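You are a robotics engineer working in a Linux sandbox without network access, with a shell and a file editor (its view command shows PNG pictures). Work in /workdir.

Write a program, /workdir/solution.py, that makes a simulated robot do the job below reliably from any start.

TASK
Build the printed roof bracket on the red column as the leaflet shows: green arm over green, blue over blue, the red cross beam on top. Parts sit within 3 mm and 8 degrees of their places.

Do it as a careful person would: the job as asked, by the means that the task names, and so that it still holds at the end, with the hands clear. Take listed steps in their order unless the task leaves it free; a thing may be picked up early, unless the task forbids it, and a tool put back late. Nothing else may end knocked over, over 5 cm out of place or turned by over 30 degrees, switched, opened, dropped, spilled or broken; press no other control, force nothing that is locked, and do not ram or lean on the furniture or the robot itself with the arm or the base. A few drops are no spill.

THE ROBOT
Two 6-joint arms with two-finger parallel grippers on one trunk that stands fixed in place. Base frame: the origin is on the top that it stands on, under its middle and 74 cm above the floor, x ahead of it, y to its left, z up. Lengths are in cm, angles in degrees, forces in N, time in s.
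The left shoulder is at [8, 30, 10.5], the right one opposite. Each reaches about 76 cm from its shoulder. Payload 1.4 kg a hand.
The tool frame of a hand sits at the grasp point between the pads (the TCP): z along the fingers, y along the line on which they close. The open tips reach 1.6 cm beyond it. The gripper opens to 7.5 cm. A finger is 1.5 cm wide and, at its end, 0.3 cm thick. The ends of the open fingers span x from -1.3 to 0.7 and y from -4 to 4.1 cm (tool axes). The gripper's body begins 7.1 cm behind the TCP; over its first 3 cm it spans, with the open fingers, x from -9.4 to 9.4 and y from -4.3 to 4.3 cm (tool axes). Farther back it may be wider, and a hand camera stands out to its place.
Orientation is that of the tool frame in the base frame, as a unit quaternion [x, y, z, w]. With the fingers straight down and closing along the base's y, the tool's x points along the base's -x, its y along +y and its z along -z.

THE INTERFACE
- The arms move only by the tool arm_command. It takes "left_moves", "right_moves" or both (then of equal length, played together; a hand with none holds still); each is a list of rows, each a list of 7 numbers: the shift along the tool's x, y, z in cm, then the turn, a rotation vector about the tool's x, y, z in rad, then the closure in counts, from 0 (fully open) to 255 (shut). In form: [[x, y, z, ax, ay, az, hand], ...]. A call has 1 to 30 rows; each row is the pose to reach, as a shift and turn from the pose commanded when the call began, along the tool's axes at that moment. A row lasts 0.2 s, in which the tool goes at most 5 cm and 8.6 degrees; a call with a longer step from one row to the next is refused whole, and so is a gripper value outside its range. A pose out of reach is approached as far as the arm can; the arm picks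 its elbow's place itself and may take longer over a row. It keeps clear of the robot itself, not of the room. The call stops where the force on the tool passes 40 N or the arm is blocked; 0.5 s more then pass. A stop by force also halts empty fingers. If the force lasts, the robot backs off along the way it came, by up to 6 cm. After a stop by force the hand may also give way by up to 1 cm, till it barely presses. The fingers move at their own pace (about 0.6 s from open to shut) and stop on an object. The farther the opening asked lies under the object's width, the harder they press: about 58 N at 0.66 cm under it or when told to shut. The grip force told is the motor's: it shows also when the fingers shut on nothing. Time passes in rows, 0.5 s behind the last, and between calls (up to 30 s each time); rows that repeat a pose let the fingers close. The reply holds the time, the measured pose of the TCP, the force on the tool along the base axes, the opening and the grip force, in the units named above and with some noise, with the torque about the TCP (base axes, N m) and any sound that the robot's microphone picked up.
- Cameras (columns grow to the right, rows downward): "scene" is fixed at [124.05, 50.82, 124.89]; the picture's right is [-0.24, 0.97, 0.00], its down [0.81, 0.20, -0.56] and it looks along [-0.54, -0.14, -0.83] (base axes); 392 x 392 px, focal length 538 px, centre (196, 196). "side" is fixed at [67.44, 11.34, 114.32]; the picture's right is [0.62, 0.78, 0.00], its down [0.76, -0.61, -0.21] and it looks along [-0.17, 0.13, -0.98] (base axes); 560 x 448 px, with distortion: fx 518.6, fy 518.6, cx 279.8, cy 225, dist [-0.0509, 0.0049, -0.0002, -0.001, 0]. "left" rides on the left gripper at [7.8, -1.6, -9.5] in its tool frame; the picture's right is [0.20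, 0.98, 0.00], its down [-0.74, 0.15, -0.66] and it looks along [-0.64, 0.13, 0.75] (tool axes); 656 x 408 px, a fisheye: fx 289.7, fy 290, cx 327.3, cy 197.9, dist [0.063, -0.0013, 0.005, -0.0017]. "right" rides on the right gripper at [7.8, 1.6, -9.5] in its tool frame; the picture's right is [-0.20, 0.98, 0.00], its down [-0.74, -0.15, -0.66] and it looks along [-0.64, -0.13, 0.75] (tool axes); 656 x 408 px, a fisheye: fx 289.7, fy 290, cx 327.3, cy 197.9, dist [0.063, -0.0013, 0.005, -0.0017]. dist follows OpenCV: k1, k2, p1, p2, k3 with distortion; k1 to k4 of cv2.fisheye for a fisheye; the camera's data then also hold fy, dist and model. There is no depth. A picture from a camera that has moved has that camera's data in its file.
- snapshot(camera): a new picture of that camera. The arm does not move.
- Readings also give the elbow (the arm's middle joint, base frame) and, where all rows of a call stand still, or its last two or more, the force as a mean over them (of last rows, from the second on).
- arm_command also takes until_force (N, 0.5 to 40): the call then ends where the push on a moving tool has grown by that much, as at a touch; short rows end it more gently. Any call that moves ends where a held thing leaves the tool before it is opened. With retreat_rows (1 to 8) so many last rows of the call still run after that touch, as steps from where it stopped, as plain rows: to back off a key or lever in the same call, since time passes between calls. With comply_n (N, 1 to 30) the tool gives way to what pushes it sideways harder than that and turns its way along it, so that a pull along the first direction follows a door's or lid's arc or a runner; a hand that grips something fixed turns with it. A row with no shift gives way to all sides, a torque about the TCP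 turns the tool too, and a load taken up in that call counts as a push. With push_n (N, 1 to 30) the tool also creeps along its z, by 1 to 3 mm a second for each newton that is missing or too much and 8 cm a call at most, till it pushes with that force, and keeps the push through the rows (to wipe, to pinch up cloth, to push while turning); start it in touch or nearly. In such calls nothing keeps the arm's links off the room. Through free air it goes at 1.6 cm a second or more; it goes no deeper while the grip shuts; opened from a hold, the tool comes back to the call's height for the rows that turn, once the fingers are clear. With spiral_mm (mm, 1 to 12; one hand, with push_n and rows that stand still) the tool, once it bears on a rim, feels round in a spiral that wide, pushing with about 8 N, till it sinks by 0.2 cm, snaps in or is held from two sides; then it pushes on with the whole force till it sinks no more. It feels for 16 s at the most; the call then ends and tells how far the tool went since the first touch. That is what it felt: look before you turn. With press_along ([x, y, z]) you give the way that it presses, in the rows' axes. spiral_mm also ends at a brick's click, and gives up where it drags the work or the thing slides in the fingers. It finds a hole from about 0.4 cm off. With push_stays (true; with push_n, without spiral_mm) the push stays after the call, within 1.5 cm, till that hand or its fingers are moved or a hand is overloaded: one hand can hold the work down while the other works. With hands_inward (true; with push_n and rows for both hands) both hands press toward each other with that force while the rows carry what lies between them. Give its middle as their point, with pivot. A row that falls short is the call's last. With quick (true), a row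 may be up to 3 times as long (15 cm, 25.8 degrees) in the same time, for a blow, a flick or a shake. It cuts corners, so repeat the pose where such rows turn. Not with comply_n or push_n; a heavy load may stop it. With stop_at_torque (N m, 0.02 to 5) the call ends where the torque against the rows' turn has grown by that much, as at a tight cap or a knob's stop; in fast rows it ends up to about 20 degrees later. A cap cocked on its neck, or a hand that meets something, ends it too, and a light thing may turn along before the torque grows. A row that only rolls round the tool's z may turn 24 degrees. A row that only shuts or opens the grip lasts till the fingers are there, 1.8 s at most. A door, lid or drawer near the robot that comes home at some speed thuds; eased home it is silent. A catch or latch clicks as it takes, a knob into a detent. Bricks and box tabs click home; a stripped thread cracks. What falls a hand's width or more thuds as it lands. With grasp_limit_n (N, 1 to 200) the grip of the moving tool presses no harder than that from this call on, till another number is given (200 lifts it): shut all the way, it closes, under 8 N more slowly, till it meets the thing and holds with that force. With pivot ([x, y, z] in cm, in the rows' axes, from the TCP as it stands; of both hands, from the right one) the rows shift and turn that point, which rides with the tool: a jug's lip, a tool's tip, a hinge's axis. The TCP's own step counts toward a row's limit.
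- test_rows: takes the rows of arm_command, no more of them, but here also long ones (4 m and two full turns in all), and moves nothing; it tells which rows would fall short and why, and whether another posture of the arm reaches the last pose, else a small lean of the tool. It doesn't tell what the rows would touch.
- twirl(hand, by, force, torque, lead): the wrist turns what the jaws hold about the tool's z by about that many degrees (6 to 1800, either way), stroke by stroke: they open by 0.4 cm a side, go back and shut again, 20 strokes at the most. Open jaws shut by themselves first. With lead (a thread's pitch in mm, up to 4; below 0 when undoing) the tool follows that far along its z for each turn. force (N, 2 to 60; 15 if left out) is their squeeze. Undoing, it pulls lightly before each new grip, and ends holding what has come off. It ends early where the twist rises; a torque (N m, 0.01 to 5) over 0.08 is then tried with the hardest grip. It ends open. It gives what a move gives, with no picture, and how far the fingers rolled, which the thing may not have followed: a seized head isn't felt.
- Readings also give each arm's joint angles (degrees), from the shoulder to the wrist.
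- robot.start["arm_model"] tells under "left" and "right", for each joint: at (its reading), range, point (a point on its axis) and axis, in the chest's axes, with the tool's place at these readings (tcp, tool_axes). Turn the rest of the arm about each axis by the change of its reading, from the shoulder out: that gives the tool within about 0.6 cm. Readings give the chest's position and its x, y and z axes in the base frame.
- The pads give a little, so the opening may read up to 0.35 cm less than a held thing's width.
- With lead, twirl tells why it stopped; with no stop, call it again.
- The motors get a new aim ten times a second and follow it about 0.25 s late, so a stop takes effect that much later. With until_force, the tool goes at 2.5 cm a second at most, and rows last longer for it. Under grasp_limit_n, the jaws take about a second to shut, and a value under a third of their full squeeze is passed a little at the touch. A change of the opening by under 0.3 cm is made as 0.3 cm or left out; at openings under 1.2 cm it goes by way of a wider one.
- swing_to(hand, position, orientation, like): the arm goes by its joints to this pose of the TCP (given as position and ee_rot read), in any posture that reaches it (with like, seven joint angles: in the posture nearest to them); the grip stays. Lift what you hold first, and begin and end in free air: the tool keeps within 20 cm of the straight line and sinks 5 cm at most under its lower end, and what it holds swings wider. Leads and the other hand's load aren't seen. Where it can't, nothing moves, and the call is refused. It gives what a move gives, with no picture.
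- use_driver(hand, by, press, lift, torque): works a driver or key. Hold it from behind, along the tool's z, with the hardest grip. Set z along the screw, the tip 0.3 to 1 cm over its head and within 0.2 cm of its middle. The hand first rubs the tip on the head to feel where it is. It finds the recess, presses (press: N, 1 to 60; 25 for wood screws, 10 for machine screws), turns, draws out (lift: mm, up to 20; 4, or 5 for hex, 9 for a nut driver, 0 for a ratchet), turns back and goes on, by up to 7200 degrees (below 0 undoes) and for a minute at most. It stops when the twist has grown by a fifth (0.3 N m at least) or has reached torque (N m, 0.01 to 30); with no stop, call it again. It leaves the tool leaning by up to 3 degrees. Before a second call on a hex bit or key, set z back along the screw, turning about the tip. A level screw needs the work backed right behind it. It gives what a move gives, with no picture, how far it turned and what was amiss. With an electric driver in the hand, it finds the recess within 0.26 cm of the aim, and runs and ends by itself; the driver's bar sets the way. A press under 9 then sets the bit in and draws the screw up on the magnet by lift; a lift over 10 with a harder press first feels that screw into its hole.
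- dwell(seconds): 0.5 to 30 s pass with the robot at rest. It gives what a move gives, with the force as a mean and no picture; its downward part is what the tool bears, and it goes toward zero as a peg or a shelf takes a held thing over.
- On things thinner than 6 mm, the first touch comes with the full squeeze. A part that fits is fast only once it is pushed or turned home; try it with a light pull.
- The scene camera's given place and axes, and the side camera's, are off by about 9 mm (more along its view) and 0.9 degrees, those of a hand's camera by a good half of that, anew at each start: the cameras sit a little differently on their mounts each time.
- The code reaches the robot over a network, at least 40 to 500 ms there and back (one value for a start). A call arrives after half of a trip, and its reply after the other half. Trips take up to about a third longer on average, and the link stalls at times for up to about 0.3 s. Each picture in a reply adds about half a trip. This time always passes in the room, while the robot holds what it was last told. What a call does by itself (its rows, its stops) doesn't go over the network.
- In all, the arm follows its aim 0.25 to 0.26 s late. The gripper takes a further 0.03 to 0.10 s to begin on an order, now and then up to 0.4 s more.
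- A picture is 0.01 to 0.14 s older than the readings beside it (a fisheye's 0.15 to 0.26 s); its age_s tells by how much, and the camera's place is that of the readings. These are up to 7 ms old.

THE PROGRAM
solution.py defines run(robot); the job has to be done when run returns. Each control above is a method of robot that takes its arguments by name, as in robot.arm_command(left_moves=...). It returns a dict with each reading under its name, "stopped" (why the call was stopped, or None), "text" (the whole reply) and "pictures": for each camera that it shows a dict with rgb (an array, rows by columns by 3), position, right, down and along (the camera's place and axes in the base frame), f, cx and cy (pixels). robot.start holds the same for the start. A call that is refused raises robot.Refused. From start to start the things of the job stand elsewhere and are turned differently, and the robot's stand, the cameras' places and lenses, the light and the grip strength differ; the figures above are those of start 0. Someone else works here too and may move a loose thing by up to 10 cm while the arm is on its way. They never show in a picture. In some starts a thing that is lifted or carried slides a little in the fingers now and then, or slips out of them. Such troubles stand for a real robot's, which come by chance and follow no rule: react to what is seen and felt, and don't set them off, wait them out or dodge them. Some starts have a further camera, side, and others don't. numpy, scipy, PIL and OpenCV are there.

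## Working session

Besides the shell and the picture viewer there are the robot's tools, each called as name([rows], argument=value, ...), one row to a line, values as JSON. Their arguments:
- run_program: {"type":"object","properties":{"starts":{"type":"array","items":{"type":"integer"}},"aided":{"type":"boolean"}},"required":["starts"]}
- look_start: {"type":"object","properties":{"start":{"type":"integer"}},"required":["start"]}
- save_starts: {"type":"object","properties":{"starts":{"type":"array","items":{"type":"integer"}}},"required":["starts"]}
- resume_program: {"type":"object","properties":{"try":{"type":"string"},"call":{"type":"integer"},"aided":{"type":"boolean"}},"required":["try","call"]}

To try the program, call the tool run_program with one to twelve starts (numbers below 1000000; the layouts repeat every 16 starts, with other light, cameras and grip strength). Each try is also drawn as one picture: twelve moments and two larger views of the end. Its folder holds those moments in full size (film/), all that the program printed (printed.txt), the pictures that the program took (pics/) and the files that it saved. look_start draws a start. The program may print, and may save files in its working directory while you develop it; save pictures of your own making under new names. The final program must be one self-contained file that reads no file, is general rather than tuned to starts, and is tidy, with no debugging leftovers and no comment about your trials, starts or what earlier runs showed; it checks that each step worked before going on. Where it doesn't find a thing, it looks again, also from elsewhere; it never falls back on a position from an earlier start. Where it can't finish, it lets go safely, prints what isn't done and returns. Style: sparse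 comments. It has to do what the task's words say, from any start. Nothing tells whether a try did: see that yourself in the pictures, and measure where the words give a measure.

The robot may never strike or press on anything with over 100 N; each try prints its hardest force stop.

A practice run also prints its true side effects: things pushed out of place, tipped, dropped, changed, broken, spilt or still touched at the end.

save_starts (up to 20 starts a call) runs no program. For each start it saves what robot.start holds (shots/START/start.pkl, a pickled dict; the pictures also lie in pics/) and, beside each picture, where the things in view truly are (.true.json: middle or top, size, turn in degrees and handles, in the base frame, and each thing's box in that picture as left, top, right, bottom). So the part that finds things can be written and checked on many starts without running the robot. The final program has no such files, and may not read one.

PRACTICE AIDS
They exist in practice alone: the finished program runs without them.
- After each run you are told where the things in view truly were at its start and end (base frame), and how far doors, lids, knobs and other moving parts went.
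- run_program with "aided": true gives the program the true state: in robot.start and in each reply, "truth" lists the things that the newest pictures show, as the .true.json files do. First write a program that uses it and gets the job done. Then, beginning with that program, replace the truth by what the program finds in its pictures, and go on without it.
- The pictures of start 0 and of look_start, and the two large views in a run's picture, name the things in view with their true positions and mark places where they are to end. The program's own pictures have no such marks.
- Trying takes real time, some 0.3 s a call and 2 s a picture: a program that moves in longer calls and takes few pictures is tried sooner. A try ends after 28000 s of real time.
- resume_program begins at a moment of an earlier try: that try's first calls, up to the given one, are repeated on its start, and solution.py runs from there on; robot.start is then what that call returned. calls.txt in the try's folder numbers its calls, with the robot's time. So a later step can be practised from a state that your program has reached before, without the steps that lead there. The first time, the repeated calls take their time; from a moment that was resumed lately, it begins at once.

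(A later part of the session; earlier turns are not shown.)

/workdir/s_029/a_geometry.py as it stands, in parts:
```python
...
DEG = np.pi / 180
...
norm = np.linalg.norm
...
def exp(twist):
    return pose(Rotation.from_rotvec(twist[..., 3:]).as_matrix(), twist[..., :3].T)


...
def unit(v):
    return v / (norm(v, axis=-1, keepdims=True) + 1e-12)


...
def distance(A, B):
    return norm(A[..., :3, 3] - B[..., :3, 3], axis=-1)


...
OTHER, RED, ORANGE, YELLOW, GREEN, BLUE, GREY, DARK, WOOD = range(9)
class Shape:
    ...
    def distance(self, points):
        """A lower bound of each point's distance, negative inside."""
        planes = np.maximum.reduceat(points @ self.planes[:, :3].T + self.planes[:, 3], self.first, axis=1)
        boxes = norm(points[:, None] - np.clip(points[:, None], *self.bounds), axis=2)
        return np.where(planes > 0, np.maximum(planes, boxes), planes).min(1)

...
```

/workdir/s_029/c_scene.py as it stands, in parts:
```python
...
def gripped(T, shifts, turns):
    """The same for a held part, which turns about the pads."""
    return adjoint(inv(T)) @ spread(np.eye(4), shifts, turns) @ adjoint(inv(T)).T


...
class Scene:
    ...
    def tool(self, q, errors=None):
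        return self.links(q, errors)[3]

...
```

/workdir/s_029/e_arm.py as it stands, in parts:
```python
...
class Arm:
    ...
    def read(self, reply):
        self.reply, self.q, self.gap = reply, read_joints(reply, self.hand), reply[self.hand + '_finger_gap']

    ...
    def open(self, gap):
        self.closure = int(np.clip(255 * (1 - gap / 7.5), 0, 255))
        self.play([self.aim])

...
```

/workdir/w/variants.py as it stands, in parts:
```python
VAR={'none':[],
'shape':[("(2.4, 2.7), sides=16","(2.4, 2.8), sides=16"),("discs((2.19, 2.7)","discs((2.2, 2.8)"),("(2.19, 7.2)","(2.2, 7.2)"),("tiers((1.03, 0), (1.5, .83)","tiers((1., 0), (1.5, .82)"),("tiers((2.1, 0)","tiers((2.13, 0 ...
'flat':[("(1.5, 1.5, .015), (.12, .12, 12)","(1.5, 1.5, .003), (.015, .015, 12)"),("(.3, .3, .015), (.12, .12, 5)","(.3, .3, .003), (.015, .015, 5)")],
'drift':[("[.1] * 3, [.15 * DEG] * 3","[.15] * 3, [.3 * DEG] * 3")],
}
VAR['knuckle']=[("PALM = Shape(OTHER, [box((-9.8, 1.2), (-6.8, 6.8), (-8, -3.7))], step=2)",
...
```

```bash
cd /workdir && for f in runs/02[5-9]*/dev.txt; do awk -v f=${f:5:11} '/PICK.*short blue/{g=$0;sub(/.*grasp/,"",g)} /WIGGLE short blue/{w++} /short blue arm does not go in/{print f,"JAM",g} /PLACED 2 /{print f,"ok w"w+0,g}' $f; done | sed 's/  */ /g' | cut -c1-90
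```

```text
025_start44 ok w0 [-5.57 0. 2.12] lean 15 [-35. 10. 116. 51. 11. 80.]
025_start45 ok w0 [ 5.49 -0. 2.49] lean 7 [ -4. -25. 147. 49. -8. -40.]
025_start48 ok w0 [-4.36 0. 2.04] lean 23 [-10. 56. 45. 57. -15. -32.]
025_start49 ok w0 [4.43 0. 2.12] lean 15 [-35. 33. 84. 48. -9. -34.]
025_start50 JAM [-5.57 0. 2.12] lean 15 [-29. 27. 93. 50. 9. 46.]
025_start50 JAM [-5.57 0. 2.12] lean 15 [-29. 27. 93. 50. 9. 46.]
025_start50 JAM [-5.57 0. 2.42] lean 15 [-17. 14. 111. 40. -2. -2.]
025_start50 JAM [-5.57 0. 2.42] lean 15 [-17. 14. 111. 40. -2. -2.]
025_start50 JAM [-5.57 0. 2.12] lean 15 [-17. 15. 111. 39. -3. -8.]
025_start50 ok w6 [-5.57 0. 2.12] lean 15 [-17. 15. 111. 39. -3. -8.]
025_start52 ok w0 [4.6 0. 1.95] lean 0 [-12. 43. 69. 65. -3. 22.]
025_start53 ok w0 [ 5.57 -0. 2.12] lean 15 [ -59. 23. 98. 60. -15. -102.]
025_start54 ok w0 [-4.36 0. 2.04] lean 22 [ -39. 19. 105. 60. -24. -107.]
025_start55 ok w0 [ 5.64 -0. 2.04] lean 22 [-30. 26. 94. 53. -24. -71.]
025_start56 ok w0 [ 5.57 -0. 2.12] lean 15 [ -28. 38. 76. 68. -16. -105.]
026_start57 JAM [4.36 0. 2.04] lean 23 [-30. -30. 150. 49. 19. 56.]
026_start57 JAM [4.36 0. 2.04] lean 23 [-30. -30. 150. 49. 19. 56.]
026_start57 JAM [4.36 0. 2.34] lean 22 [-47. 22. 100. 42. 17. 46.]
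026_start57 ok w4 [4.36 0. 2.34] lean 22 [-47. 22. 100. 42. 17. 46.]
026_start58 ok w0 [4.36 0. 2.04] lean 22 [ 0. -11. 139. 35. 11. 33.]
026_start59 ok w0 [4.51 0. 2.19] lean 7 [ 74. 1. 126. 47. -3. -35.]
026_start60 ok w0 [-5.57 0. 2.12] lean 15 [-35. 10. 116. 51. 11. 80.]
026_start61 ok w0 [ 5.49 -0. 2.49] lean 7 [ -4. -25. 146. 50. -7. -41.]
026_start62 ok w0 [ 5.49 -0. 2.49] lean 7 [-29. 36. 79. 56. -1. -9.]
026_start63 ok w0 [-4.36 0. 2.34] lean 23 [-62. 9. 117. 36. 19. 50.]
026_start64 ok w0 [-4.36 0. 2.34] lean 22 [-10. 55. 45. 57. -15. -32.]
026_start65 ok w0 [-5.49 0. 2.49] lean 7 [-37. 39. 73. 61. 5. 50.]
026_start72 ok w0 [-5.49 0. 2.49] lean 7 [-39. 32. 84. 60. 6. 86.]
027_start59 ok w0 [4.51 0. 2.19] lean 8 [ 80. -22. 144. 52. -4. -40.]
027_start63 ok w0 [-3.36 0. 2.04] lean 23 [-63. 8. 119. 36. 19. 52.]
027_start67 ok w0 [ 5.49 -0. 2.49] lean 8 [ 54. -22. 144. 57. -7. -102.]
027_start68 ok w0 [-5.49 0. 2.49] lean 7 [-21. 18. 106. 47. 1. 31.]
027_start70 ok w0 [ 5.31 -0. 2.6 ] lean -7 [ -38. 18. 108. 51. 5. -108.]
027_start73 ok w0 [3.36 0. 2.04] lean 23 [-33. -31. 150. 51. 20. 60.]
027_start75 ok w0 [4.51 0. 2.19] lean 7 [ 80. -21. 144. 52. -4. -40.]
027_start79 ok w0 [-3.36 0. 2.04] lean 23 [-63. 8. 119. 36. 19. 52.]
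028_start80 ok w0 [-3.36 0. 2.04] lean 23 [-10. 52. 51. 54. -15. -33.]
028_start81 ok w0 [-5.49 0. 2.49] lean 7 [-37. 38. 75. 61. 6. 58.]
028_start82 ok w0 [-5.64 0. 2.04] lean 23 [-32. 24. 99. 43. 16. 48.]
028_start83 ok w0 [ 5.49 -0. 2.49] lean 7 [ 53. -22. 144. 56. -6. -102.]
028_start85 ok w0 [ 5.57 -0. 2.12] lean 15 [ -59. 23. 98. 60. -15. -102.]
028_start87 ok w0 [ 5.64 -0. 2.04] lean 22 [-18. 24. 98. 56. -25. -84.]
028_start88 ok w0 [ 5.49 -0. 2.49] lean 7 [ -31. 35. 79. 64. -9. -103.]
028_start90 ok w0 [-5.57 0. 2.12] lean 15 [-16. -23. 146. 50. 9. 50.]
028_start92 ok w0 [-5.57 0. 2.12] lean 15 [-35. 10. 116. 50. 11. 80.]
028_start93 ok w0 [ 5.49 -0. 2.49] lean 7 [ -4. -25. 146. 50. -7. -41.]
028_start94 ok w0 [ 5.49 -0. 2.49] lean 7 [-29. 36. 79. 56. -1. -9.]
029_start84 ok w0 [-5.64 0. 2.04] lean 22 [-25. 8. 120. 32. 11. 34.]
029_start95 JAM [-3.36 0. 2.04] lean 23 [-63. 8. 119. 36. 19. 52.]
029_start95 ok w1 [ 5.64 -0. 2.04] lean 22 [ -31. 4. 123. 55. -20. -103.]
029_start96 JAM [-3.36 0. 2.04] lean 23 [-10. 52. 52. 54. -15. -33.]
029_start96 JAM [-3.36 0. 2.04] lean 23 [-10. 52. 52. 54. -15. -33.]
029_start96 ok w3 [-5.57 0. 2.12] lean 15 [ 22. 9. 117. 37. 7. 32.]
029_start98 ok w0 [-5.57 0. 2.12] lean 15 [-29. 27. 93. 50. 9. 46.]
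```

```bash
cd /workdir/w && ls -la ../runs/029*/log.pkl | awk '{print $5,$9}'; python show.py 029_start96 292 295 299 322 -s 2.2 -c 190,20,470,260
```

```text
89087335 ../runs/029_start84/log.pkl
96444345 ../runs/029_start95/log.pkl
83994353 ../runs/029_start96/log.pkl
81192738 ../runs/029_start98/log.pkl
```

View /workdir/w/a.png

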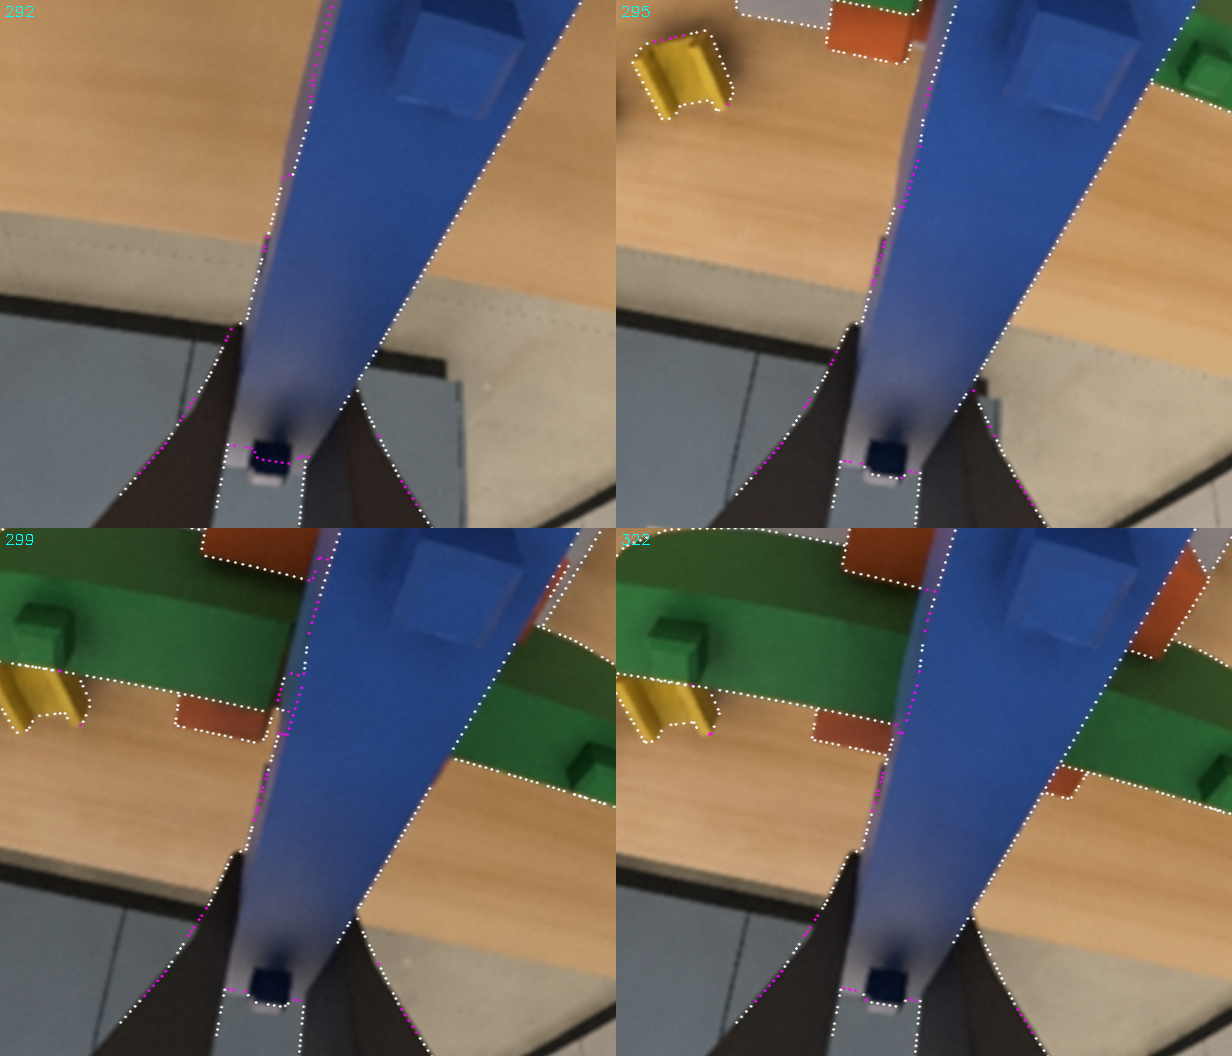

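```bash
cd /workdir && sed -n 1,175p s/b_vision.py; cat w/replay.py
```

```text
# ---------------------------------------------------------------- pictures

WOOD_COLOUR = np.array([185, 140, 92], np.float32)
TINTS = np.array([[0, 0, 0], [.68, .17, .15], [.62, .26, .12], [.5, .41, .09], [.2, .56, .24], [.16, .28, .56],
                  [.36, .33, .31], [.36, .33, .31]], np.float32)
TINT_RANGE = np.array([0, .27, .2, .12, .27, .27, .09, 1])
CELL = .25
Body = namedtuple('Body', 'shape T part')
Edges = namedtuple('Edges', 'body rays normals depths')


def hsv(image):
    return cv2.split(cv2.cvtColor(image.astype(np.float32) / 255, cv2.COLOR_RGB2HSV))


def white_balance(picture):
    h, s, v = hsv(picture['rgb'])
    wood = (h > 20) & (h < 45) & (s > .33) & (s < .72) & (v > .3)
    return (WOOD_COLOUR / np.median(picture['rgb'][wood], 0) if wood.mean() > .02 else np.ones(3)).astype(np.float32)


def camera_pose(picture):
    axes = np.array([picture['right'], picture['down'], picture['along']]).T
    return pose(Rotation.from_matrix(axes).as_matrix(), picture['position'])


class View:
    """One picture. Points and rays are given in the camera's frame."""

    def __init__(self, picture, gain):
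        self.lens, self.f = picture, picture['f']
        self.image = picture['rgb'].astype(np.float32) * gain
        h, s, v = hsv(cv2.GaussianBlur(self.image, (0, 0), .7))
        self.labels = np.zeros(h.shape, np.uint8)
        self.labels[s < .3] = GREY
        self.labels[(h > 24) & (h < 36) & (s >= .33)] = WOOD
        self.labels[(v < .4) & (s < .45)] = DARK
        for colour, low, high, vivid in ((RED, -14, 11, .5), (ORANGE, 11, 23, .64), (YELLOW, 34.5, 55, .62),
                                         (YELLOW, 39, 55, .45), (GREEN, 65, 150, .3), (BLUE, 214, 260, .28)):
            self.labels[((h - low) % 360 < high - low) & (s > vivid) & (v > .08)] = colour
        self.white = (s < .22) & (v > .55)
        black = cv2.morphologyEx((picture['rgb'].max(2) < 9).astype(np.uint8), cv2.MORPH_OPEN, np.ones((5, 5)))
        self.valid = cv2.erode(1 - black, np.ones((7, 7)), borderValue=0)

    def project(self, P):
        lens, k = self.lens, self.lens.get('dist')
        if lens.get('model') == 'fisheye':
            r = np.hypot(P[..., 0], P[..., 1]) + 1e-9
            angle = np.minimum(np.arctan2(r, P[..., 2]), 1.5)
            scale = angle * np.polyval([k[3], k[2], k[1], k[0], 1], angle ** 2) / r
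        else:
            scale = 1 / np.maximum(P[..., 2], 1e-3)
            if k is not None:
                scale = scale * (1 + k[0] * np.minimum((P[..., 0] ** 2 + P[..., 1] ** 2) * scale ** 2, 2))
        return np.stack([self.f * scale * P[..., 0] + lens['cx'],
                         lens.get('fy', self.f) * scale * P[..., 1] + lens['cy']], -1).astype(np.float32)

    def rays(self):
        """The line of sight of each pixel."""
        lens, angles = self.lens, np.linspace(0, 1.5, 300)
        rows, columns = np.indices(self.labels.shape)
        offsets = np.stack([columns - lens['cx'], (rows - lens['cy']) * self.f / lens.get('fy', self.f)], -1)
        radii = self.project(np.c_[np.sin(angles), 0 * angles, np.cos(angles)])[:, 0] - lens['cx']
        angle = np.interp(norm(offsets, axis=2, keepdims=True), radii, angles)
        return np.concatenate([np.sin(angle) * unit(offsets), np.cos(angle)], 2)

    def sample(self, layer, P, smooth=False):
        uv = self.project(P if P.ndim == 3 else P[:, None])
        values = cv2.remap(layer, uv, None, cv2.INTER_LINEAR if smooth else cv2.INTER_NEAREST)
        return values if P.ndim == 3 else values[:, 0]

    def across(self, layer, edges, pixels, smooth=False):
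        steps = np.atleast_2d(pixels)[..., None] / self.f
        return self.sample(layer, edges.rays[:, None] + steps * edges.normals[:, None], smooth)

    def contour(self, body):
        shape, T = body.shape, body.T
        sight = shape.points - inv(T)[:3, 3]
        rim = np.flatnonzero((sight * shape.faces1).sum(1) * (sight * shape.faces2).sum(1) < 0)
        P = apply(T, shape.points[rim])
        rays, depths = unit(P), norm(P, axis=1)
        normals = np.cross(shape.tangents[rim] @ T[:3, :3].T, rays)
        length = norm(normals, axis=1) * shape.step * self.f / depths
        outward = (shape.faces1[rim] + shape.faces2[rim]) @ T[:3, :3].T
        normals = unit(normals) * np.sign((normals * outward).sum(1))[:, None]
        keep = np.diff(np.floor(np.cumsum(np.minimum(1, length / 3))), prepend=0) > 0
        keep &= self.sample(self.valid, P) > 0
        return rays[keep], normals[keep], depths[keep]

    def outline(self, bodies, which):
        """Where the given bodies should show a clear border against something of another colour."""
        found = [(np.full(len(c[0]), i),) + c for i in which for c in [self.contour(bodies[i])]]
        edges = Edges(*map(np.concatenate, zip(*found)))
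        rays = edges.rays[:, None] + np.array([-3, -.5, .5, 3])[:, None] / self.f * edges.normals[:, None]
        depth, hit = (a.reshape(-1, 4) for a in trace(bodies, unit(rays).reshape(-1, 3)))
        colours = np.array([b.shape.colour for b in bodies] + [WOOD])
        seen, own = colours[hit], colours[edges.body]
        clear = ((hit[:, 1] == edges.body) & (seen[:, 0] == own) & (seen[:, 2] != own) & (seen[:, 3] == seen[:, 2])
                 & (depth[:, 2] > edges.depths - .05) & (depth[:, 3] > edges.depths - .3))
        return Edges(*(a[clear] for a in edges)), own[clear]

    def rough_border(self, edges, colours, reach):
        """Pixels from each edge sample to the nearest end of its colour."""
        steps = np.arange(-reach.max() - 4, reach.max() + 4.1)
        inside = self.across(self.labels, edges, steps) == colours[:, None]
        total = np.cumsum(np.c_[np.zeros(len(inside)), inside], 1)
        at = np.arange(4, len(steps) - 4)
        drop = (2 * total[:, at] - total[:, at - 3] - total[:, at + 3]) / 3
        offset = steps[at] - .5
        best = (drop - .25 * np.abs(offset) / reach[:, None] - 9 * (np.abs(offset) > reach[:, None])).argmax(1)
        return offset[None, best], drop[None, np.arange(len(best)), best] > .6

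    def fine_border(self, edges, colours, reach):
        """The same to a fraction of a pixel: once by tint alone, which ignores shading, and once by any contrast."""
        steps = np.arange(-reach - 3, reach + 3.1, .5)
        rgb = self.across(self.image, edges, steps, True)
        finger, each, at = colours == DARK, np.arange(len(colours)), np.arange(6, len(steps) - 6)
        tint = (rgb + 2) / (rgb.sum(2, keepdims=True) + 6) - TINTS[colours][:, None]
        glare = (TINTS[GREY] - TINTS[colours])[:, None]
        paling = np.clip((tint * unit(glare)).sum(2, keepdims=True), 0, norm(glare, axis=2, keepdims=True))
        bright = np.log(rgb + 5)

        def rise(values):
            return (values[:, at + 2] + values[:, at + 3] - values[:, at - 2] - values[:, at - 3]) / 2

        by_tint = np.where(finger[:, None], .1 * rise(bright.max(2)), rise(norm(tint, axis=2)))
        by_contrast = .15 * norm(rise(bright), axis=2) * ~finger[:, None]
        results = []
        for strength, strange, shading in ((by_tint, tint, ~finger), (by_contrast, tint - paling * unit(glare), 0 * each)):
            best = at[(strength * (1 - .3 * (steps[at] / (reach + .5)) ** 2)).argmax(1)]
            offset, sharp = self.refine(edges, steps[best], shading)
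            fitting = norm(strange[each, best - 5], axis=1) < TINT_RANGE[colours]
            results.append((offset, sharp & fitting & (strength[each, best - 6] > .035)))
        return map(np.array, zip(*results))

    def refine(self, edges, start, shading):
        """Where the border lies when the light on both sides of it is mixed linearly."""
        offset = start
        for _ in range(3):
            light = 255 * (self.across(self.image, edges, offset[:, None] + np.arange(-2.5, 2.6, .5), True) / 255) ** 2.2
            inner = light[:, :2].mean(1)
            change = light[:, -2:].mean(1) - inner
            shade = unit(inner + 1e-3) * shading[:, None]
            axis = unit(change - .9 * shade * (change * shade).sum(1, keepdims=True))
            contrast = (change * axis).sum(1) + 1e-6
            share = ((light[:, 2:-2] - inner[:, None]) * axis[:, None]).sum(2) / contrast[:, None]
            offset = offset + np.clip((.5 - share).sum(1) / 2, -1, 1)
        return offset, (contrast > 4) & (np.abs(offset - start) < 1.5)


def hand_bodies(T, gap):
    return [Body(shapes[side], T @ shift(y=side * gap / 2), name) for side in (-1, 1)
            for shapes, name in ((FINGERS, 'finger'), (KNUCKLES, None))] + [Body(PALM, T, None)]


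def trace(bodies, rays):
    depth, hit = np.full(len(rays), np.inf), np.full(len(rays), -1)
    for i, body in enumerate(bodies):
        d = body.shape.cast(inv(body.T)[:3, 3], rays @ body.T[:3, :3])
        nearer = d < depth
        depth[nearer], hit[nearer] = d[nearer], i
    return depth, hit


def grid(centre, half, z, cell=CELL):
    steps = np.arange(-half, half + 1) * cell
    return np.stack(np.broadcast_arrays(centre[0] + steps, centre[1] + steps[:, None], z), -1)


def grow(mask, cells):
    return cv2.dilate(mask.astype(np.uint8), cv2.getStructuringElement(cv2.MORPH_ELLIPSE, (2 * cells + 1,) * 2)) > 0


class TopView:
    """A picture laid out on a level plane, in which upright parts are found by their outlines."""
# replay.py VARIANT runs... : re-runs the filter over logged pictures; believed-true relative to the base (mm)
import os;os.environ['OMP_NUM_THREADS']=os.environ['OPENBLAS_NUM_THREADS']='1'
import sys,glob,pickle,numpy as np
np.set_printoptions(precision=2,suppress=True,linewidth=190)
SRC=''.join(open(f).read() for f in sorted(glob.glob('/workdir/s/[a-y]_*.py')))
from variants import VAR
for v in sys.argv[1].split('+'):
    for a,b in VAR[v]:
        assert a in SRC,a
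        SRC=SRC.replace(a,b)
exec(SRC);cv2.setNumThreads(1)
NAME={'cap block':'cap','bearing block':'block','column base':'base'}
def picture(LOG,n,hand):
    p=dict(LOG[n-1][2]['pictures'][hand]);p['rgb']=cv2.imdecode(p['rgb'],1);return p
def rel(sc,q,p,tr,h):
    T=sc.tool(q)@p.T if p is sc.held else p.T;B=sc.of_kind('base')[0].T
    t=[x for x in tr if NAME.get(x['name'],x['name'])==p.kind];tb=[x for x in tr if x['name']=='column base']
    if not t or not tb: return
    tb=tb[0];yaw=tb['yaw']+90*round((heading(B)/DEG-tb['yaw'])/90);Bt=shift(*tb['centre'][:2])@turn(Z,yaw*DEG)
    c=apply(inv(B)@T,p.shapes[0].centre[None])[0]
    if norm(c[:2])>11: return
    t=min(t,key=lambda x:norm(apply(inv(Bt),np.array([x['centre']]))[0]-c));e=c-apply(inv(Bt),np.array([t['centre']]))[0]
    a=np.arctan2(*(Bt[:2,3]-FOOT[h][:2])[::-1])
    return [*(10*turn(Z,yaw*DEG-a)[:3,:3]@e),((heading(inv(B)@T)/DEG-t['yaw']+yaw)+45)%90-45]
held_rows,end_rows,tilt=[],[],[]
_f=Scene.follow_strays
def _fs(s,v,q,gap,fit,fresh,skip):
    before=[p for p in s.loose() if p.kind!='block' and fit.expected.get(p,0)>=40 and share(fit,p)<.72];r=_f(s,v,q,gap,fit,fresh,skip)
    if os.environ.get('S'):
        for p in before: print('  ',d[-11:],n,p.kind,'%.2f/%d bare %d'%(share(fit,p),fit.expected[p],fit.bare[p]),'GONE' if p not in s.parts else 'moved %.1f'%distance(r.poses[p],fit.poses[p]) if p in fresh else '')
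    return r
Scene.follow_strays=_fs
for d in sorted(sum([glob.glob('/workdir/runs/'+a.replace('/','_start')+'*') for a in sys.argv[2:]],[])):
  try:
    st,LOG,ST,leaf,h=pickle.load(open(d+'/log.pkl','rb'))
    g=white_balance(picture(LOG,ST[0][0],h));sc=Scene(h,inv(read_pose(st,h))@camera_pose(st['pictures'][h]))
    B=Builder.__new__(Builder);B.scene=sc;last=None
    def moves(a,b): return [(i,l) for i,l in enumerate(LOG[a:b],a) if l[0]=='arm_command' and isinstance(l[2],dict)]
    for k,(n,q,gap,err,parts) in enumerate(ST):
        v=View(picture(LOG,n,h),g)
        if k<11:
            sc.observe(v,q,gap,fingers=k<3)
            if k==10: sc.observe(View(st['pictures'][h],g),read_joints(st,h),st[h+'_finger_gap']);sc.leaflet=leaf
            continue
        n0,q0,gap0,_,parts0=ST[k-1];H=[p for p in parts if p[3]];placed=None;tr=LOG[n-1][2].get('truth') or []
        search=[p[0] for p in parts]!=[p[0] for p in parts0] or bool(sc.missing()) or any(distance(a[1],b[1])>1 and a[3]==b[3] for a,b in zip(parts,parts0))
        if H and not sc.held:
            i=[i for i,l in moves(n0,n) if 'grasp_limit_n' in l[1]][0];qq=read_joints(moves(0,i)[-1][1][2],h)
            sc.take(min(sc.of_kind(H[0][0]),key=lambda p:distance(p.T,sc.tool(qq))),qq)
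        elif sc.held and not H:
            p=sc.held;op=[l for i,l in moves(n0,n) if l[1][h+'_moves'][-1][6]<255]
            new={x[2] for x in parts}-{x[2] for x in parts0}
            T=sc.tool(read_joints(op[0][2],h))@p.T if op else None
            if T is None or (not new and T[2,3]>1): sc.forget(p)
            else:
                sc.held=None
                if new:
                    i=new.pop();sc.reset(p,shift(z=B.goal(i)[2,3]-T[2,3])@T,spread(T,(.2,.2,.2),(2,2,2)))
                    p.place,p.T=i,nearest_twin(p.kind,p.T,B.nominal(i))
                    for o in B.built().values(): sc.loosen(o,(.06,.06,.01),(.1,.1,.6))
                    sc.loosen(B.base(),(.02,.02,0),(0,0,.1));placed=p
                    if last: held_rows.append([i,*last])
                else: sc.reset(p,*lying(levelled(T)))
        if sc.held: sc.loosen(sc.held,(.04,.01,.04),(.2,.5,.2))
        if k==len(ST)-3:
            for o in B.built().values(): sc.loosen(o,(.15,.15,.15),(1.5,1.5,1.5))
        if not B.built() and sc.of_kind('base'):
            b=B.base();L=[p[1] for p in parts if p[0]=='base']
            if L and misfit('block',b.T,L[0])[1]>.7 or L and (b.T[:3,0]@L[0][:3,0])<0:
                S=inv(b.T)@nearest_twin('base',b.T,L[0]);A=np.eye(len(sc.cov));A[sc.slot(b),sc.slot(b)]=adjoint(inv(S));sc.cov=A@sc.cov@A.T;b.T=b.T@S
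        seen=sc.observe(v,q,gap,fingers=not sc.held and not placed and abs(gap-gap0)>.2,search=search and not sc.held)
        for kind in set(sc.missing()):
            for x in parts:
                if x[0]==kind and not x[3] and x[2] is None and all(distance(p.T,x[1])>1.5 for p in sc.of_kind(kind)) and len(sc.of_kind(kind))<COUNT[kind]:
                    sc.reset(Part(kind,x[1]),*(lying(levelled(x[1])) if x[1][2,2]>.99 else anyhow(x[1])))
        if placed: B.seat(placed)
        if sc.held and sc.of_kind('base'):
            last=rel(sc,q,sc.held,tr,h);p=sc.held;T=sc.tool(q)@p.T;i=LAST_PLACE[p.kind]
            if os.environ.get('I') and last and 'arm' in p.kind and distance(T,B.base().T@PLACES[i].pose)<PLACES[i].depth+.9:
                Bt=B.base().T;a=np.arctan2(*(Bt[:2,3]-FOOT[h][:2])[::-1]);e=turn(Z,a-heading(sc.tool(q)))[:3,:3]@last[:3]
                print('I',d[-11:].replace('_start','/'),n,''.join(w[0] for w in p.kind.split()[:2]).upper(),'%.1f'%(np.sign(apply(p.T,p.shapes[0].centre[None])[0,0])*abs(inv(p.T)[0,3])),'%.2f %d'%seen[p],'%.1f %.1f %.1f %.1f'%(*e,last[3]),flush=True)
    tr=sum([LOG[s[0]-1][2].get('truth') or [] for s in ST[-3:]],[])
    e=[[i,*r] for i,p in B.built().items() for r in [rel(sc,q,p,tr,h)] if r];end_rows+=e
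    b=B.base().T;a=np.arctan2(*(b[:2,3]-FOOT[h][:2])[::-1]);tilt.append([*(turn(Z,-a)[:3,:3]@b[:3,2])[:2]/DEG,10*b[2,3]])
    if os.environ.get('V'): print(d[-11:],np.mean([x[1:] for x in e if x[0]>6],0),np.array(tilt[-1]),flush=True)
  except Exception as ex: import traceback;print(d[-11:],'failed',n,repr(ex)[:80],traceback.extract_tb(ex.__traceback__)[0].lineno)
print('==',sys.argv[1],'tilt/z',np.mean(tilt,0),np.std(tilt,0))
for name,rows in (('held',held_rows),('end',end_rows)):
    R=np.array(rows);R=R[norm(R[:,1:4],axis=1)<6]
    print(name,' | '.join('%s %s±%s'%(nm,R[np.isin(R[:,0],ids),1:4].mean(0).round(1),R[np.isin(R[:,0],ids),1:4].std(0).round(1)) for nm,ids in (('short',(1,2)),('long',(7,8)),('up',(9,10,11,12)),('X',(13,)))))
```

```bash
cd /workdir && for f in runs/02[7-9]*/dev.txt; do awk -v f=${f:5:11} '/PICK/{g=$0;sub(/.*grasp/,"",g);sub(/\] lean/," L",g);sub(/ \[ *-?[0-9]+\. .*/,"",g);k=$0;sub(/.*PICK/,"",k);sub(/\[.*/,"",k)} /held/{h=$0;sub(/.*held/,"",h);sub(/\].*/,"]",h)} /PLACED (1|2|7|8|13) /||/arm does not go/{print k,g,h,f,($3=="PLACED"?"":"JAM")}' $f; done | sed 's/  */ /g;s/_start/\//;s/\[ /[/;s/ arm//;s/ -\?0\. [0-9.]* / /' | grep -v "cross\|green" | sort | cut -c1-90; ls runs/*/log.pkl | wc -l; cat w/variants.py | head -5 | cut -c1-200
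```

```text
 long blue [-3.04 L 22 0.97/109 [-0.1 0.2 -1.2 -0.1 0.1 0.1] 028/81 
 long blue [-3.04 L 22 0.99/104 [0.1 0.3 2.2 -0.5 4.6 0.5] 028/85 
 long blue [-3.04 L 22 0.99/105 [1.0 0.4 1.7 -0.1 3.1 0.4] 028/88 
 long blue [-3.04 L 22 1.00/116 [0.1 0.3 -0.4 0.0 0.1 0.4] 028/80 
 long blue [-3.04 L 23 0.99/103 [-0.6 0.3 -0.5 -0.3 0.2 0.3] 028/94 
 long blue [-3.04 L 23 0.99/110 [-0.2 0.3 -0.2 -0.0 0.2 0.3] 027/68 
 long blue [-3.04 L 23 0.99/111 [-0.3 0.3 0.1 0.1 0.2 0.2] 029/96 
 long blue [-3.1 L 30 0.83/99 [-1.0 0.5 5.7 0.2 7.0 0.2] 027/63 
 long blue [-3.1 L 30 0.88/100 [-0.2 0.5 0.1 0.7 -0.1 0.2] 027/73 
 long blue [-3.1 L 30 0.95/101 [-1.1 0.5 -1.3 0.8 -0.3 0.1] 027/79 
 long blue [-3.1 L 30 0.95/110 [0.7 0.3 -0.4 -0.2 0.2 0.7] 029/98 
 long blue [-3.1 L 30 0.97/110 [1.2 -0.3 0.3 0.4 0.1 -0.5] 028/90 
 long blue [-3.1 L 30 0.98/102 [-1.2 0.4 -0.7 -0.0 0.0 -0.3] 029/95 
 long blue [-3.1 L 30 0.99/107 [0.6 0.4 0.1 -0.0 -0.2 0.6] 028/92 
 long blue [-3.14 L 38 0.78/105 [-0.9 0.4 -0.2 0.0 0.2 0.1] 028/82 
 long blue [-3.14 L 38 0.84/88 [-0.7 0.7 1.5 0.9 3.1 0.1] 028/87 
 long blue [2.4 L -30 0.89/93 [-0.1 0.4 -0.1 -0.3 0.7 -0.1] 029/84 
 long blue [3.04 L 22 0.99/114 [-1.1 -0.3 -0.7 0.2 -0.1 -0.5] 028/83 
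 long blue [3.04 L 22 0.99/120 [0.4 -0.3 -0.5 -0.0 -0.1 -0.3] 027/67 
 long blue [3.04 L 23 0.99/109 [-0.1 -0.3 0.0 0.4 -0.2 -0.2] 028/93 
 long blue [3.04 L 23 1.00/114 [0.4 -0.3 0.0 0.0 -0.0 -0.2] 027/59 
 long blue [3.04 L 23 1.00/115 [-0.4 -0.4 -0.9 0.4 -0.0 -0.2] 027/75 
 long blue [6.76 L 38 0.82/121 [-0.9 0.3 -1.0 -0.2 -0.1 -0.0] 027/70 
 short blue [-3.36 L 23 0.77/115 [7.3 0.7 -2.0 0.7 -4.7 2.6] 029/96 JAM
 short blue [-3.36 L 23 0.80/121 [7.7 0.5 -2.4 0.4 -4.5 2.5] 029/96 JAM
 short blue [-3.36 L 23 0.94/117 [-0.0 0.5 -3.4 0.4 0.0 0.5] 028/80 
 short blue [-3.36 L 23 0.96/112 [-2.8 1.2 3.2 -1.0 -0.2 2.0] 029/95 JAM
 short blue [-3.36 L 23 0.96/117 [0.6 0.3 0.4 -0.0 -2.0 0.5] 027/79 
 short blue [-3.36 L 23 0.98/122 [-0.5 0.3 0.1 -0.1 0.0 0.4] 027/63 
 short blue [-5.49 L 7 1.00/35 [-0.6 0.4 -1.5 0.2 -0.4 0.7] 027/68 
 short blue [-5.49 L 7 1.00/42 [-0.7 0.4 -1.4 -0.0 -0.0 0.4] 028/81 
 short blue [-5.57 L 15 0.76/41 [0.3 0.4 -0.3 0.0 1.0 0.5] 029/96 
 short blue [-5.57 L 15 0.90/42 [-0.0 0.4 -0.1 -0.5 0.1 0.5] 028/92 
 short blue [-5.57 L 15 0.97/34 [-1.8 0.3 -1.2 0.1 0.7 0.0] 029/98 
 short blue [-5.57 L 15 0.97/37 [-1.0 -0.4 -0.8 0.2 -0.3 -0.8] 028/90 
 short blue [-5.64 L 22 1.00/21 [-0.2 0.2 -0.8 -0.5 0.7 0.2] 029/84 
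 short blue [-5.64 L 23 0.97/31 [-1.2 0.3 -1.0 -0.8 1.0 0.1] 028/82 
 short blue [3.36 L 23 0.98/107 [0.0 0.3 -0.8 -0.2 -0.3 0.2] 027/73 
 short blue [4.51 L 7 0.99/116 [0.6 -0.4 0.2 -0.1 -1.9 0.0] 027/75 
 short blue [4.51 L 8 0.99/115 [-0.3 -0.4 -0.4 2.4 -1.5 -0.4] 027/59 
 short blue [5.31 L -7 0.97/33 [0.5 0.3 -0.6 -0.4 -0.1 0.3] 027/70 
 short blue [5.49 L 7 0.97/31 [-0.7 -0.2 -0.7 -0.0 -0.8 -0.6] 028/83 
 short blue [5.49 L 7 1.00/41 [-0.6 -0.3 -0.0 0.5 0.2 -0.1] 028/93 
 short blue [5.49 L 7 1.00/42 [-0.4 0.3 -1.4 -0.0 -0.4 -0.2] 028/94 
 short blue [5.49 L 7 1.00/44 [-0.3 0.4 -1.8 0.0 -0.4 0.1] 028/88 
 short blue [5.49 L 8 1.00/43 [-1.0 -0.3 -0.8 0.1 0.3 -0.1] 027/67 
 short blue [5.57 L 15 0.94/31 [-1.5 0.3 -1.6 -0.2 -0.1 0.6] 028/85 
 short blue [5.64 L 22 0.94/33 [-0.5 0.4 -0.3 -0.2 -0.1 0.7] 028/87 
 short blue [5.64 L 22 0.97/32 [-1.1 0.2 -0.4 -0.1 0.7 0.4] 029/95 
37
VAR={'none':[],
'shape':[("(2.4, 2.7), sides=16","(2.4, 2.8), sides=16"),("discs((2.19, 2.7)","discs((2.2, 2.8)"),("(2.19, 7.2)","(2.2, 7.2)"),("tiers((1.03, 0), (1.5, .83)","tiers((1., 0), (1.5, .82)"),("tiers((2.1,
'flat':[("(1.5, 1.5, .015), (.12, .12, 12)","(1.5, 1.5, .003), (.015, .015, 12)"),("(.3, .3, .015), (.12, .12, 5)","(.3, .3, .003), (.015, .015, 5)")],
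'drift':[("[.1] * 3, [.15 * DEG] * 3","[.15] * 3, [.3 * DEG] * 3")],
}
```

```bash
cd /workdir/w && cat >> variants.py <<'E'
_a="""        rim = np.flatnonzero((sight * shape.faces1).sum(1) * (sight * shape.faces2).sum(1) < 0)
"""
def _g(c,w): return """        facing = np.sort([(unit(sight) * faces).sum(1) for faces in (shape.faces1, shape.faces2)], 0)
        mirrors = (facing[0] > -%s) & (-facing[0] * self.f > %s * norm(sight, axis=1)) & (shape.colour != DARK)
        rim = np.flatnonzero((facing.prod(0) < 0) & ~mirrors)
"""%(c,w)
VAR['graze']=[(_a,_g(.13,1.5))]
VAR['stiff']=[("(.6 + 40 * abs(skew[0]), 1.5 * more, .6)","(.4 + 40 * abs(skew[0]), 1.5 * more, .3)"),("gripped(part.T, (.6, .03, .6), (.5, 8, .4))","gripped(part.T, (.6, .02, .6), (.4, 8, .2))")]
E
for v in none graze; do (I=1 timeout 560 python replay.py $v 029 > r_$v.txt 2>&1 &) ; done; sleep 5; while pgrep -f replay.py >/dev/null; do sleep 5; done; paste <(cut -c1-60 r_none.txt | grep ^I) <(grep ^I r_graze.txt | cut -d' ' -f6-) ; grep -v ^I r_none.txt r_graze.txt | cut -c1-250
```

```text
I 029/84 304 SG -5.5 0.95 22 -0.1 0.2 0.1 -0.0	0.96 25 -0.1 0.2 0.1 -0.0
I 029/84 337 SB -5.6 0.88 24 0.8 0.1 0.8 -0.1	1.00 22 0.8 0.3 0.9 -0.2
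I 029/84 512 LG -2.0 0.98 124 0.9 -0.2 0.4 -0.7	0.98 87 0.4 -0.2 0.3 -1.1
I 029/84 550 LB 2.4 0.89 94 0.1 -0.7 -0.1 -0.3	0.99 88 0.2 -0.6 0.3 -0.4
I 029/95 274 SG -5.6 1.00 42 0.0 0.5 0.1 -0.4	1.00 43 0.1 0.4 0.1 -0.4
I 029/95 304 SB 2.9 0.95 110 -6.3 -1.6 -2.2 -0.5	0.98 107 -1.5 -0.6 0.1 -0.3
I 029/95 347 SB -5.7 0.97 32 -0.8 -0.3 0.6 -0.0	0.97 32 -0.7 -0.2 0.7 -0.1
I 029/95 548 LG 1.0 0.98 107 0.5 1.1 1.6 -0.5	0.98 107 0.5 1.0 1.6 -0.5
I 029/95 584 LB -3.2 0.97 102 -0.0 -0.4 0.1 0.3	0.96 102 -0.1 -0.3 0.1 0.3
I 029/96 270 SG -5.7 1.00 43 -0.7 0.4 -0.2 0.1	1.00 40 -1.5 0.2 -0.7 0.1
I 029/96 299 SB 4.1 0.77 115 6.6 -1.9 -2.9 -2.3	0.97 77 0.1 -0.4 -0.0 -0.2
I 029/96 322 SB 4.2 0.82 123 8.0 -1.9 -1.6 -1.8	0.95 91 0.0 -0.9 0.4 0.2
I 029/96 407 SB -5.6 0.81 42 -0.3 -0.0 -0.5 0.2	0.79 42 -0.1 -0.2 -0.6 0.3
I 029/96 564 LG -2.0 0.98 124 -0.7 -1.0 -1.0 -0.2	0.98 124 -0.8 -1.0 -0.9 -0.2
I 029/96 594 LB -3.1 0.98 111 0.8 -0.1 0.4 0.2	0.98 108 0.9 -0.2 0.3 0.3
I 029/98 305 SG 4.4 0.99 117 0.7 -0.1 0.3 -0.1	0.99 72 0.8 -0.0 0.4 -0.0
I 029/98 335 SB -5.7 0.97 35 0.3 -0.4 -0.1 0.2	0.97 35 0.3 -0.3 -0.1 0.2
I 029/98 520 LG -2.1 0.98 113 0.1 -0.4 0.0 0.3	0.97 78 0.2 -0.3 0.1 0.3
I 029/98 550 LB -3.0 0.95 110 1.2 -0.5 0.4 -0.2	1.00 67 1.6 -0.6 0.1 0.1
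r_none.txt:== none tilt/z [-0.06  0.1   0.13] [0.01 0.04 0.06]
r_none.txt:held short [ 0.2 -0.   0.1]±[0.4 0.4 0.4] | long [-0.3  0.3  0.2]±[0.4 0.8 0.7] | up [-0.3 -0.   0.7]±[0.6 0.6 0.6] | X [0.  0.1 0.6]±[0.3 0.3 0.5]
r_none.txt:end short [-0.2  0.1  0.2]±[0.1 0.6 0.3] | long [0.  0.3 1.1]±[0.4 0.2 0.2] | up [0.2 0.1 1.1]±[0.6 0.6 0.3] | X [ 0.1 -0.3  0.6]±[0.3 0.5 0.1]
r_graze.txt:== graze tilt/z [-0.05  0.11  0.13] [0.03 0.05 0.06]
r_graze.txt:held short [0.2 0.1 0.1]±[0.6 0.5 0.5] | long [-0.2  0.3  0.2]±[0.3 0.8 0.6] | up [-0.2  0.   0.7]±[0.7 0.6 0.8] | X [0.1 0.1 0.6]±[0.2 0.4 0.5]
r_graze.txt:end short [-0.2  0.1  0.3]±[0.2 0.6 0.3] | long [-0.1  0.3  1.1]±[0.3 0.3 0.3] | up [0.2 0.  1.1]±[0.6 0.7 0.3] | X [ 0.1 -0.3  0.6]±[0.3 0.5 0.1]
```

```bash
cd /workdir/w && for v in none graze; do (I=1 timeout 560 python replay.py $v 013 014 028/84 > r_$v.txt 2>&1 &) ; done; sleep 5; while pgrep -f replay.py >/dev/null; do sleep 5; done; paste <(cut -c1-60 r_none.txt | grep ^I) <(grep ^I r_graze.txt | cut -d' ' -f6-) ; grep -v ^I r_none.txt r_graze.txt | grep -v Warn | cut -c1-220 | head -20; ls *.py | tr '\n' ' '
```

```text
r_none.txt:Traceback (most recent call last):
r_none.txt:  File "/workdir/w/replay.py", line 35, in <module>
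r_none.txt:    st,LOG,ST,leaf,h=pickle.load(open(d+'/log.pkl','rb'))
r_none.txt:                                 ~~~~^^^^^^^^^^^^^^^^^^^
r_none.txt:FileNotFoundError: [Errno 2] No such file or directory: '/workdir/runs/013_start0/log.pkl'
r_none.txt:
r_none.txt:During handling of the above exception, another exception occurred:
r_none.txt:
r_none.txt:Traceback (most recent call last):
r_none.txt:  File "/workdir/w/replay.py", line 86, in <module>
r_none.txt:    except Exception as ex: import traceback;print(d[-11:],'failed',n,repr(ex)[:80],traceback.extract_tb(ex.__traceback__)[0].lineno)
r_none.txt:                                                                    ^
r_none.txt:NameError: name 'n' is not defined. Did you mean: 'np'?
r_graze.txt:Traceback (most recent call last):
r_graze.txt:  File "/workdir/w/replay.py", line 35, in <module>
r_graze.txt:    st,LOG,ST,leaf,h=pickle.load(open(d+'/log.pkl','rb'))
r_graze.txt:                                 ~~~~^^^^^^^^^^^^^^^^^^^
r_graze.txt:FileNotFoundError: [Errno 2] No such file or directory: '/workdir/runs/013_start0/log.pkl'
r_graze.txt:
r_graze.txt:During handling of the above exception, another exception occurred:
ba.py bias1.py bias1b.py bias2.py bias3.py bias4.py blk.py cam.py camres.py cmpi.py col.py crop.py dr.py dry.py e1.py e2.py e3.py e4.py e7.py e8.py e9.py e_a.py e_b.py e_c.py ed.py edge.py endst.py fake.py fin.py fin2.py fin3.py g1.py geo.py gf.py gf2.py gf3.py gr1.py gr2.py gr3.py ins.py kin.py km.py lag.py lf0.py lf1.py lf2.py lf3.py lf4.py lib0.py load.py loc.py maperr.py mos.py multi.py mv.py near.py only_provide.py ov.py p1.py p2.py p3.py p4.py p5.py p6.py plan_view.py plot.py redo.py rel.py replay.py ro.py ro2.py ro3.py shapefit.py show.py sl.py slides.py soak1.py sol.py survey_run.py sv0.py sv1.py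 sv2.py sv3.py sv4.py sv_methods.py sw1.py t1.py t10.py t2.py t3.py t4.py t5.py t6.py t7.py t8.py t9.py tile.py touch_leaf.py u1.py u10.py u11.py u12.py u13.py u14.py u15.py u2.py u3.py u4.py u5.py u6.py u7.py u8.py u9.py up.py up2.py up3.py v1.py v2.py v3.py v4.py variants.py z1.py z2.py 
```

```bash
cd /workdir/w && for v in none graze; do (I=1 timeout 560 python replay.py $v 013/2 013/4 014/0 014/3 > r_$v.txt 2>&1 &) ; done; sleep 5; while pgrep -f replay.py >/dev/null; do sleep 5; done; paste <(cut -c1-60 r_none.txt | grep ^I) <(grep ^I r_graze.txt | cut -d' ' -f6-) ; grep -v ^I r_none.txt r_graze.txt | grep -v Warn | cut -c1-220 | head -8; cat sl.py; head -5 slides.py
```

```text
I /014/0 197 SG -5.5 1.00 40 -0.4 -0.4 0.4 0.2	1.00 41 -0.4 -0.4 0.4 0.2
I /014/0 224 SG -5.4 1.00 40 -1.1 -0.7 -0.2 0.0	1.00 39 -1.1 -0.7 -0.2 0.0
I /014/0 258 SB 4.6 0.97 102 -0.1 -0.8 -0.1 0.3	0.97 70 -0.1 -0.7 0.2 0.5
I /014/3 187 SG -5.4 1.00 49 1.1 -0.5 0.1 -0.1	0.97 36 0.9 -0.4 -0.0 -0.1
r_none.txt:  print(name,' | '.join('%s %s±%s'%(nm,R[np.isin(R[:,0],ids),1:4].mean(0).round(1),R[np.isin(R[:,0],ids),1:4].std(0).round(1)) for nm,ids in (('short',(1,2)),('long',(7,8)),('up',(9,10,11,12)),('X',(13,)))))
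r_none.txt:  ret = um.true_divide(
r_none.txt:  ret = _var(a, axis=axis, dtype=dtype, out=out, ddof=ddof,
r_none.txt:  arrmean = um.true_divide(arrmean, div, out=arrmean,
r_none.txt:  ret = um.true_divide(
r_none.txt:== none tilt/z [-0.08  0.06  0.12] [0.05 0.04 0.1 ]
r_none.txt:held short [-0.   0.4 -0.1]±[0.7 0.7 0.1] | long [nan nan nan]±[nan nan nan] | up [nan nan nan]±[nan nan nan] | X [nan nan nan]±[nan nan nan]
r_none.txt:end short [-0.5  0.  -0.2]±[0.4 0.1 0.2] | long [nan nan nan]±[nan nan nan] | up [nan nan nan]±[nan nan nan] | X [nan nan nan]±[nan nan nan]
from show import *
import sys
for run in sys.argv[1:]:
    st,LOG,ST,leaf,h=load_run(run)
    for n,l in enumerate(LOG):
        if isinstance(l[2],dict) and l[2].get('stopped'):
            k=max(i for i in range(n) if LOG[i][1].get('grasp_limit_n')) if any(LOG[i][1].get('grasp_limit_n') for i in range(n)) else 0
            r=l[2];print(run,n,r['stopped'][:40],'calls since grip',n-k,'t %.1f'%(r['time_s']-LOG[k][2]['time_s']),r[h+'_position'],'from',LOG[k][2][h+'_position'],'gap',LOG[k][2][h+'_finger_gap'],r[h+'_finger_gap'],[ (a,b) for a,b in r.items() if 'sound' in a or 'heard' in a])
import glob,re,numpy as np
for f in sorted(glob.glob('/workdir/runs/0*/dev.txt')):
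    if int(f.split('/')[-2][:3])<15: continue
    pick=None;shown=False
    for l in open(f):
```

```bash
cd /workdir/w && python - <<'E'
s=open('replay.py').read()
s=s.replace("key=lambda p:distance(p.T,sc.tool(qq))),qq)\n","key=lambda p:distance(p.T,sc.tool(qq))),qq)\n            if os.environ.get('P') and 'arm' in sc.held.kind: sc.held.T=exp(np.random.default_rng(n).normal(size=6)*(.25,0,.3,0,4*DEG,0))@sc.held.T\n")
open('replay.py','w').write(s)
E
for v in none graze; do (P=1 I=1 timeout 560 python replay.py $v 029 > r_$v.txt 2>&1 &) ; done; sleep 5; while pgrep -f replay.py >/dev/null; do sleep 5; done; paste <(cut -c1-60 r_none.txt | grep ^I) <(grep ^I r_graze.txt | cut -d' ' -f6-)
```

```text
I 029/84 304 SG -5.4 0.95 22 1.0 0.4 0.6 0.1	0.96 27 -0.3 0.2 -0.0 -0.1
I 029/84 337 SB -5.6 0.93 28 1.3 0.1 0.7 0.1	0.92 26 1.3 0.1 0.8 0.0
I 029/84 512 LG -2.0 0.98 124 0.9 -0.2 0.4 -0.7	0.98 84 0.3 -0.2 0.2 -1.3
I 029/84 550 LB 2.3 0.89 93 -0.0 -0.8 -0.4 -0.2	1.00 93 0.2 -0.5 0.7 -0.4
I 029/95 274 SG -5.8 1.00 39 -1.3 0.3 -0.6 -0.4	1.00 38 -1.3 0.2 -0.7 -0.5
I 029/95 304 SB 2.9 0.95 110 -5.8 -1.6 -2.2 -0.5	0.99 117 0.2 -0.4 0.5 -0.3
I 029/95 347 SB -5.6 0.94 32 0.1 -0.2 0.9 0.0	0.94 32 0.2 -0.0 0.9 0.0
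I 029/95 548 LG 1.0 0.99 108 0.8 1.1 1.7 -0.5	0.98 108 0.9 1.0 1.7 -0.5
I 029/95 584 LB -3.2 0.97 102 -0.1 -0.4 0.1 0.3	0.97 102 -0.0 -0.2 0.1 0.3
I 029/96 270 SG -5.8 1.00 36 -2.0 0.2 -1.0 0.0	1.00 37 -2.0 0.1 -1.0 0.0
I 029/96 299 SB 4.1 0.78 115 7.2 -1.7 -2.5 -2.2	0.94 81 0.2 -0.4 -0.1 -0.2
I 029/96 322 SB 4.2 0.83 122 7.8 -2.0 -1.7 -1.8	0.96 91 0.1 -0.8 0.4 0.2
I 029/96 407 SB -5.5 0.81 42 0.0 -0.1 -1.0 0.4	0.80 41 -0.0 -0.0 -0.4 0.3
I 029/96 564 LG -2.1 0.98 122 -1.0 -1.1 -1.4 -0.3	0.98 122 -0.9 -1.1 -1.4 -0.3
I 029/96 594 LB -3.1 0.99 111 0.8 -0.1 0.3 0.2	0.99 104 0.9 -0.2 0.3 0.3
I 029/98 305 SG 4.4 0.99 117 0.7 -0.1 0.3 -0.1	0.99 70 0.6 -0.1 0.2 -0.1
I 029/98 335 SB -5.6 0.97 37 1.0 -0.2 0.2 0.3	0.97 36 1.0 -0.2 0.2 0.3
I 029/98 520 LG -2.1 0.98 113 0.1 -0.4 -0.0 0.3	0.97 78 0.2 -0.3 0.0 0.4
I 029/98 550 LB -3.0 0.95 109 1.3 -0.3 0.6 -0.3	1.00 69 1.6 -0.4 0.4 -0.0
```

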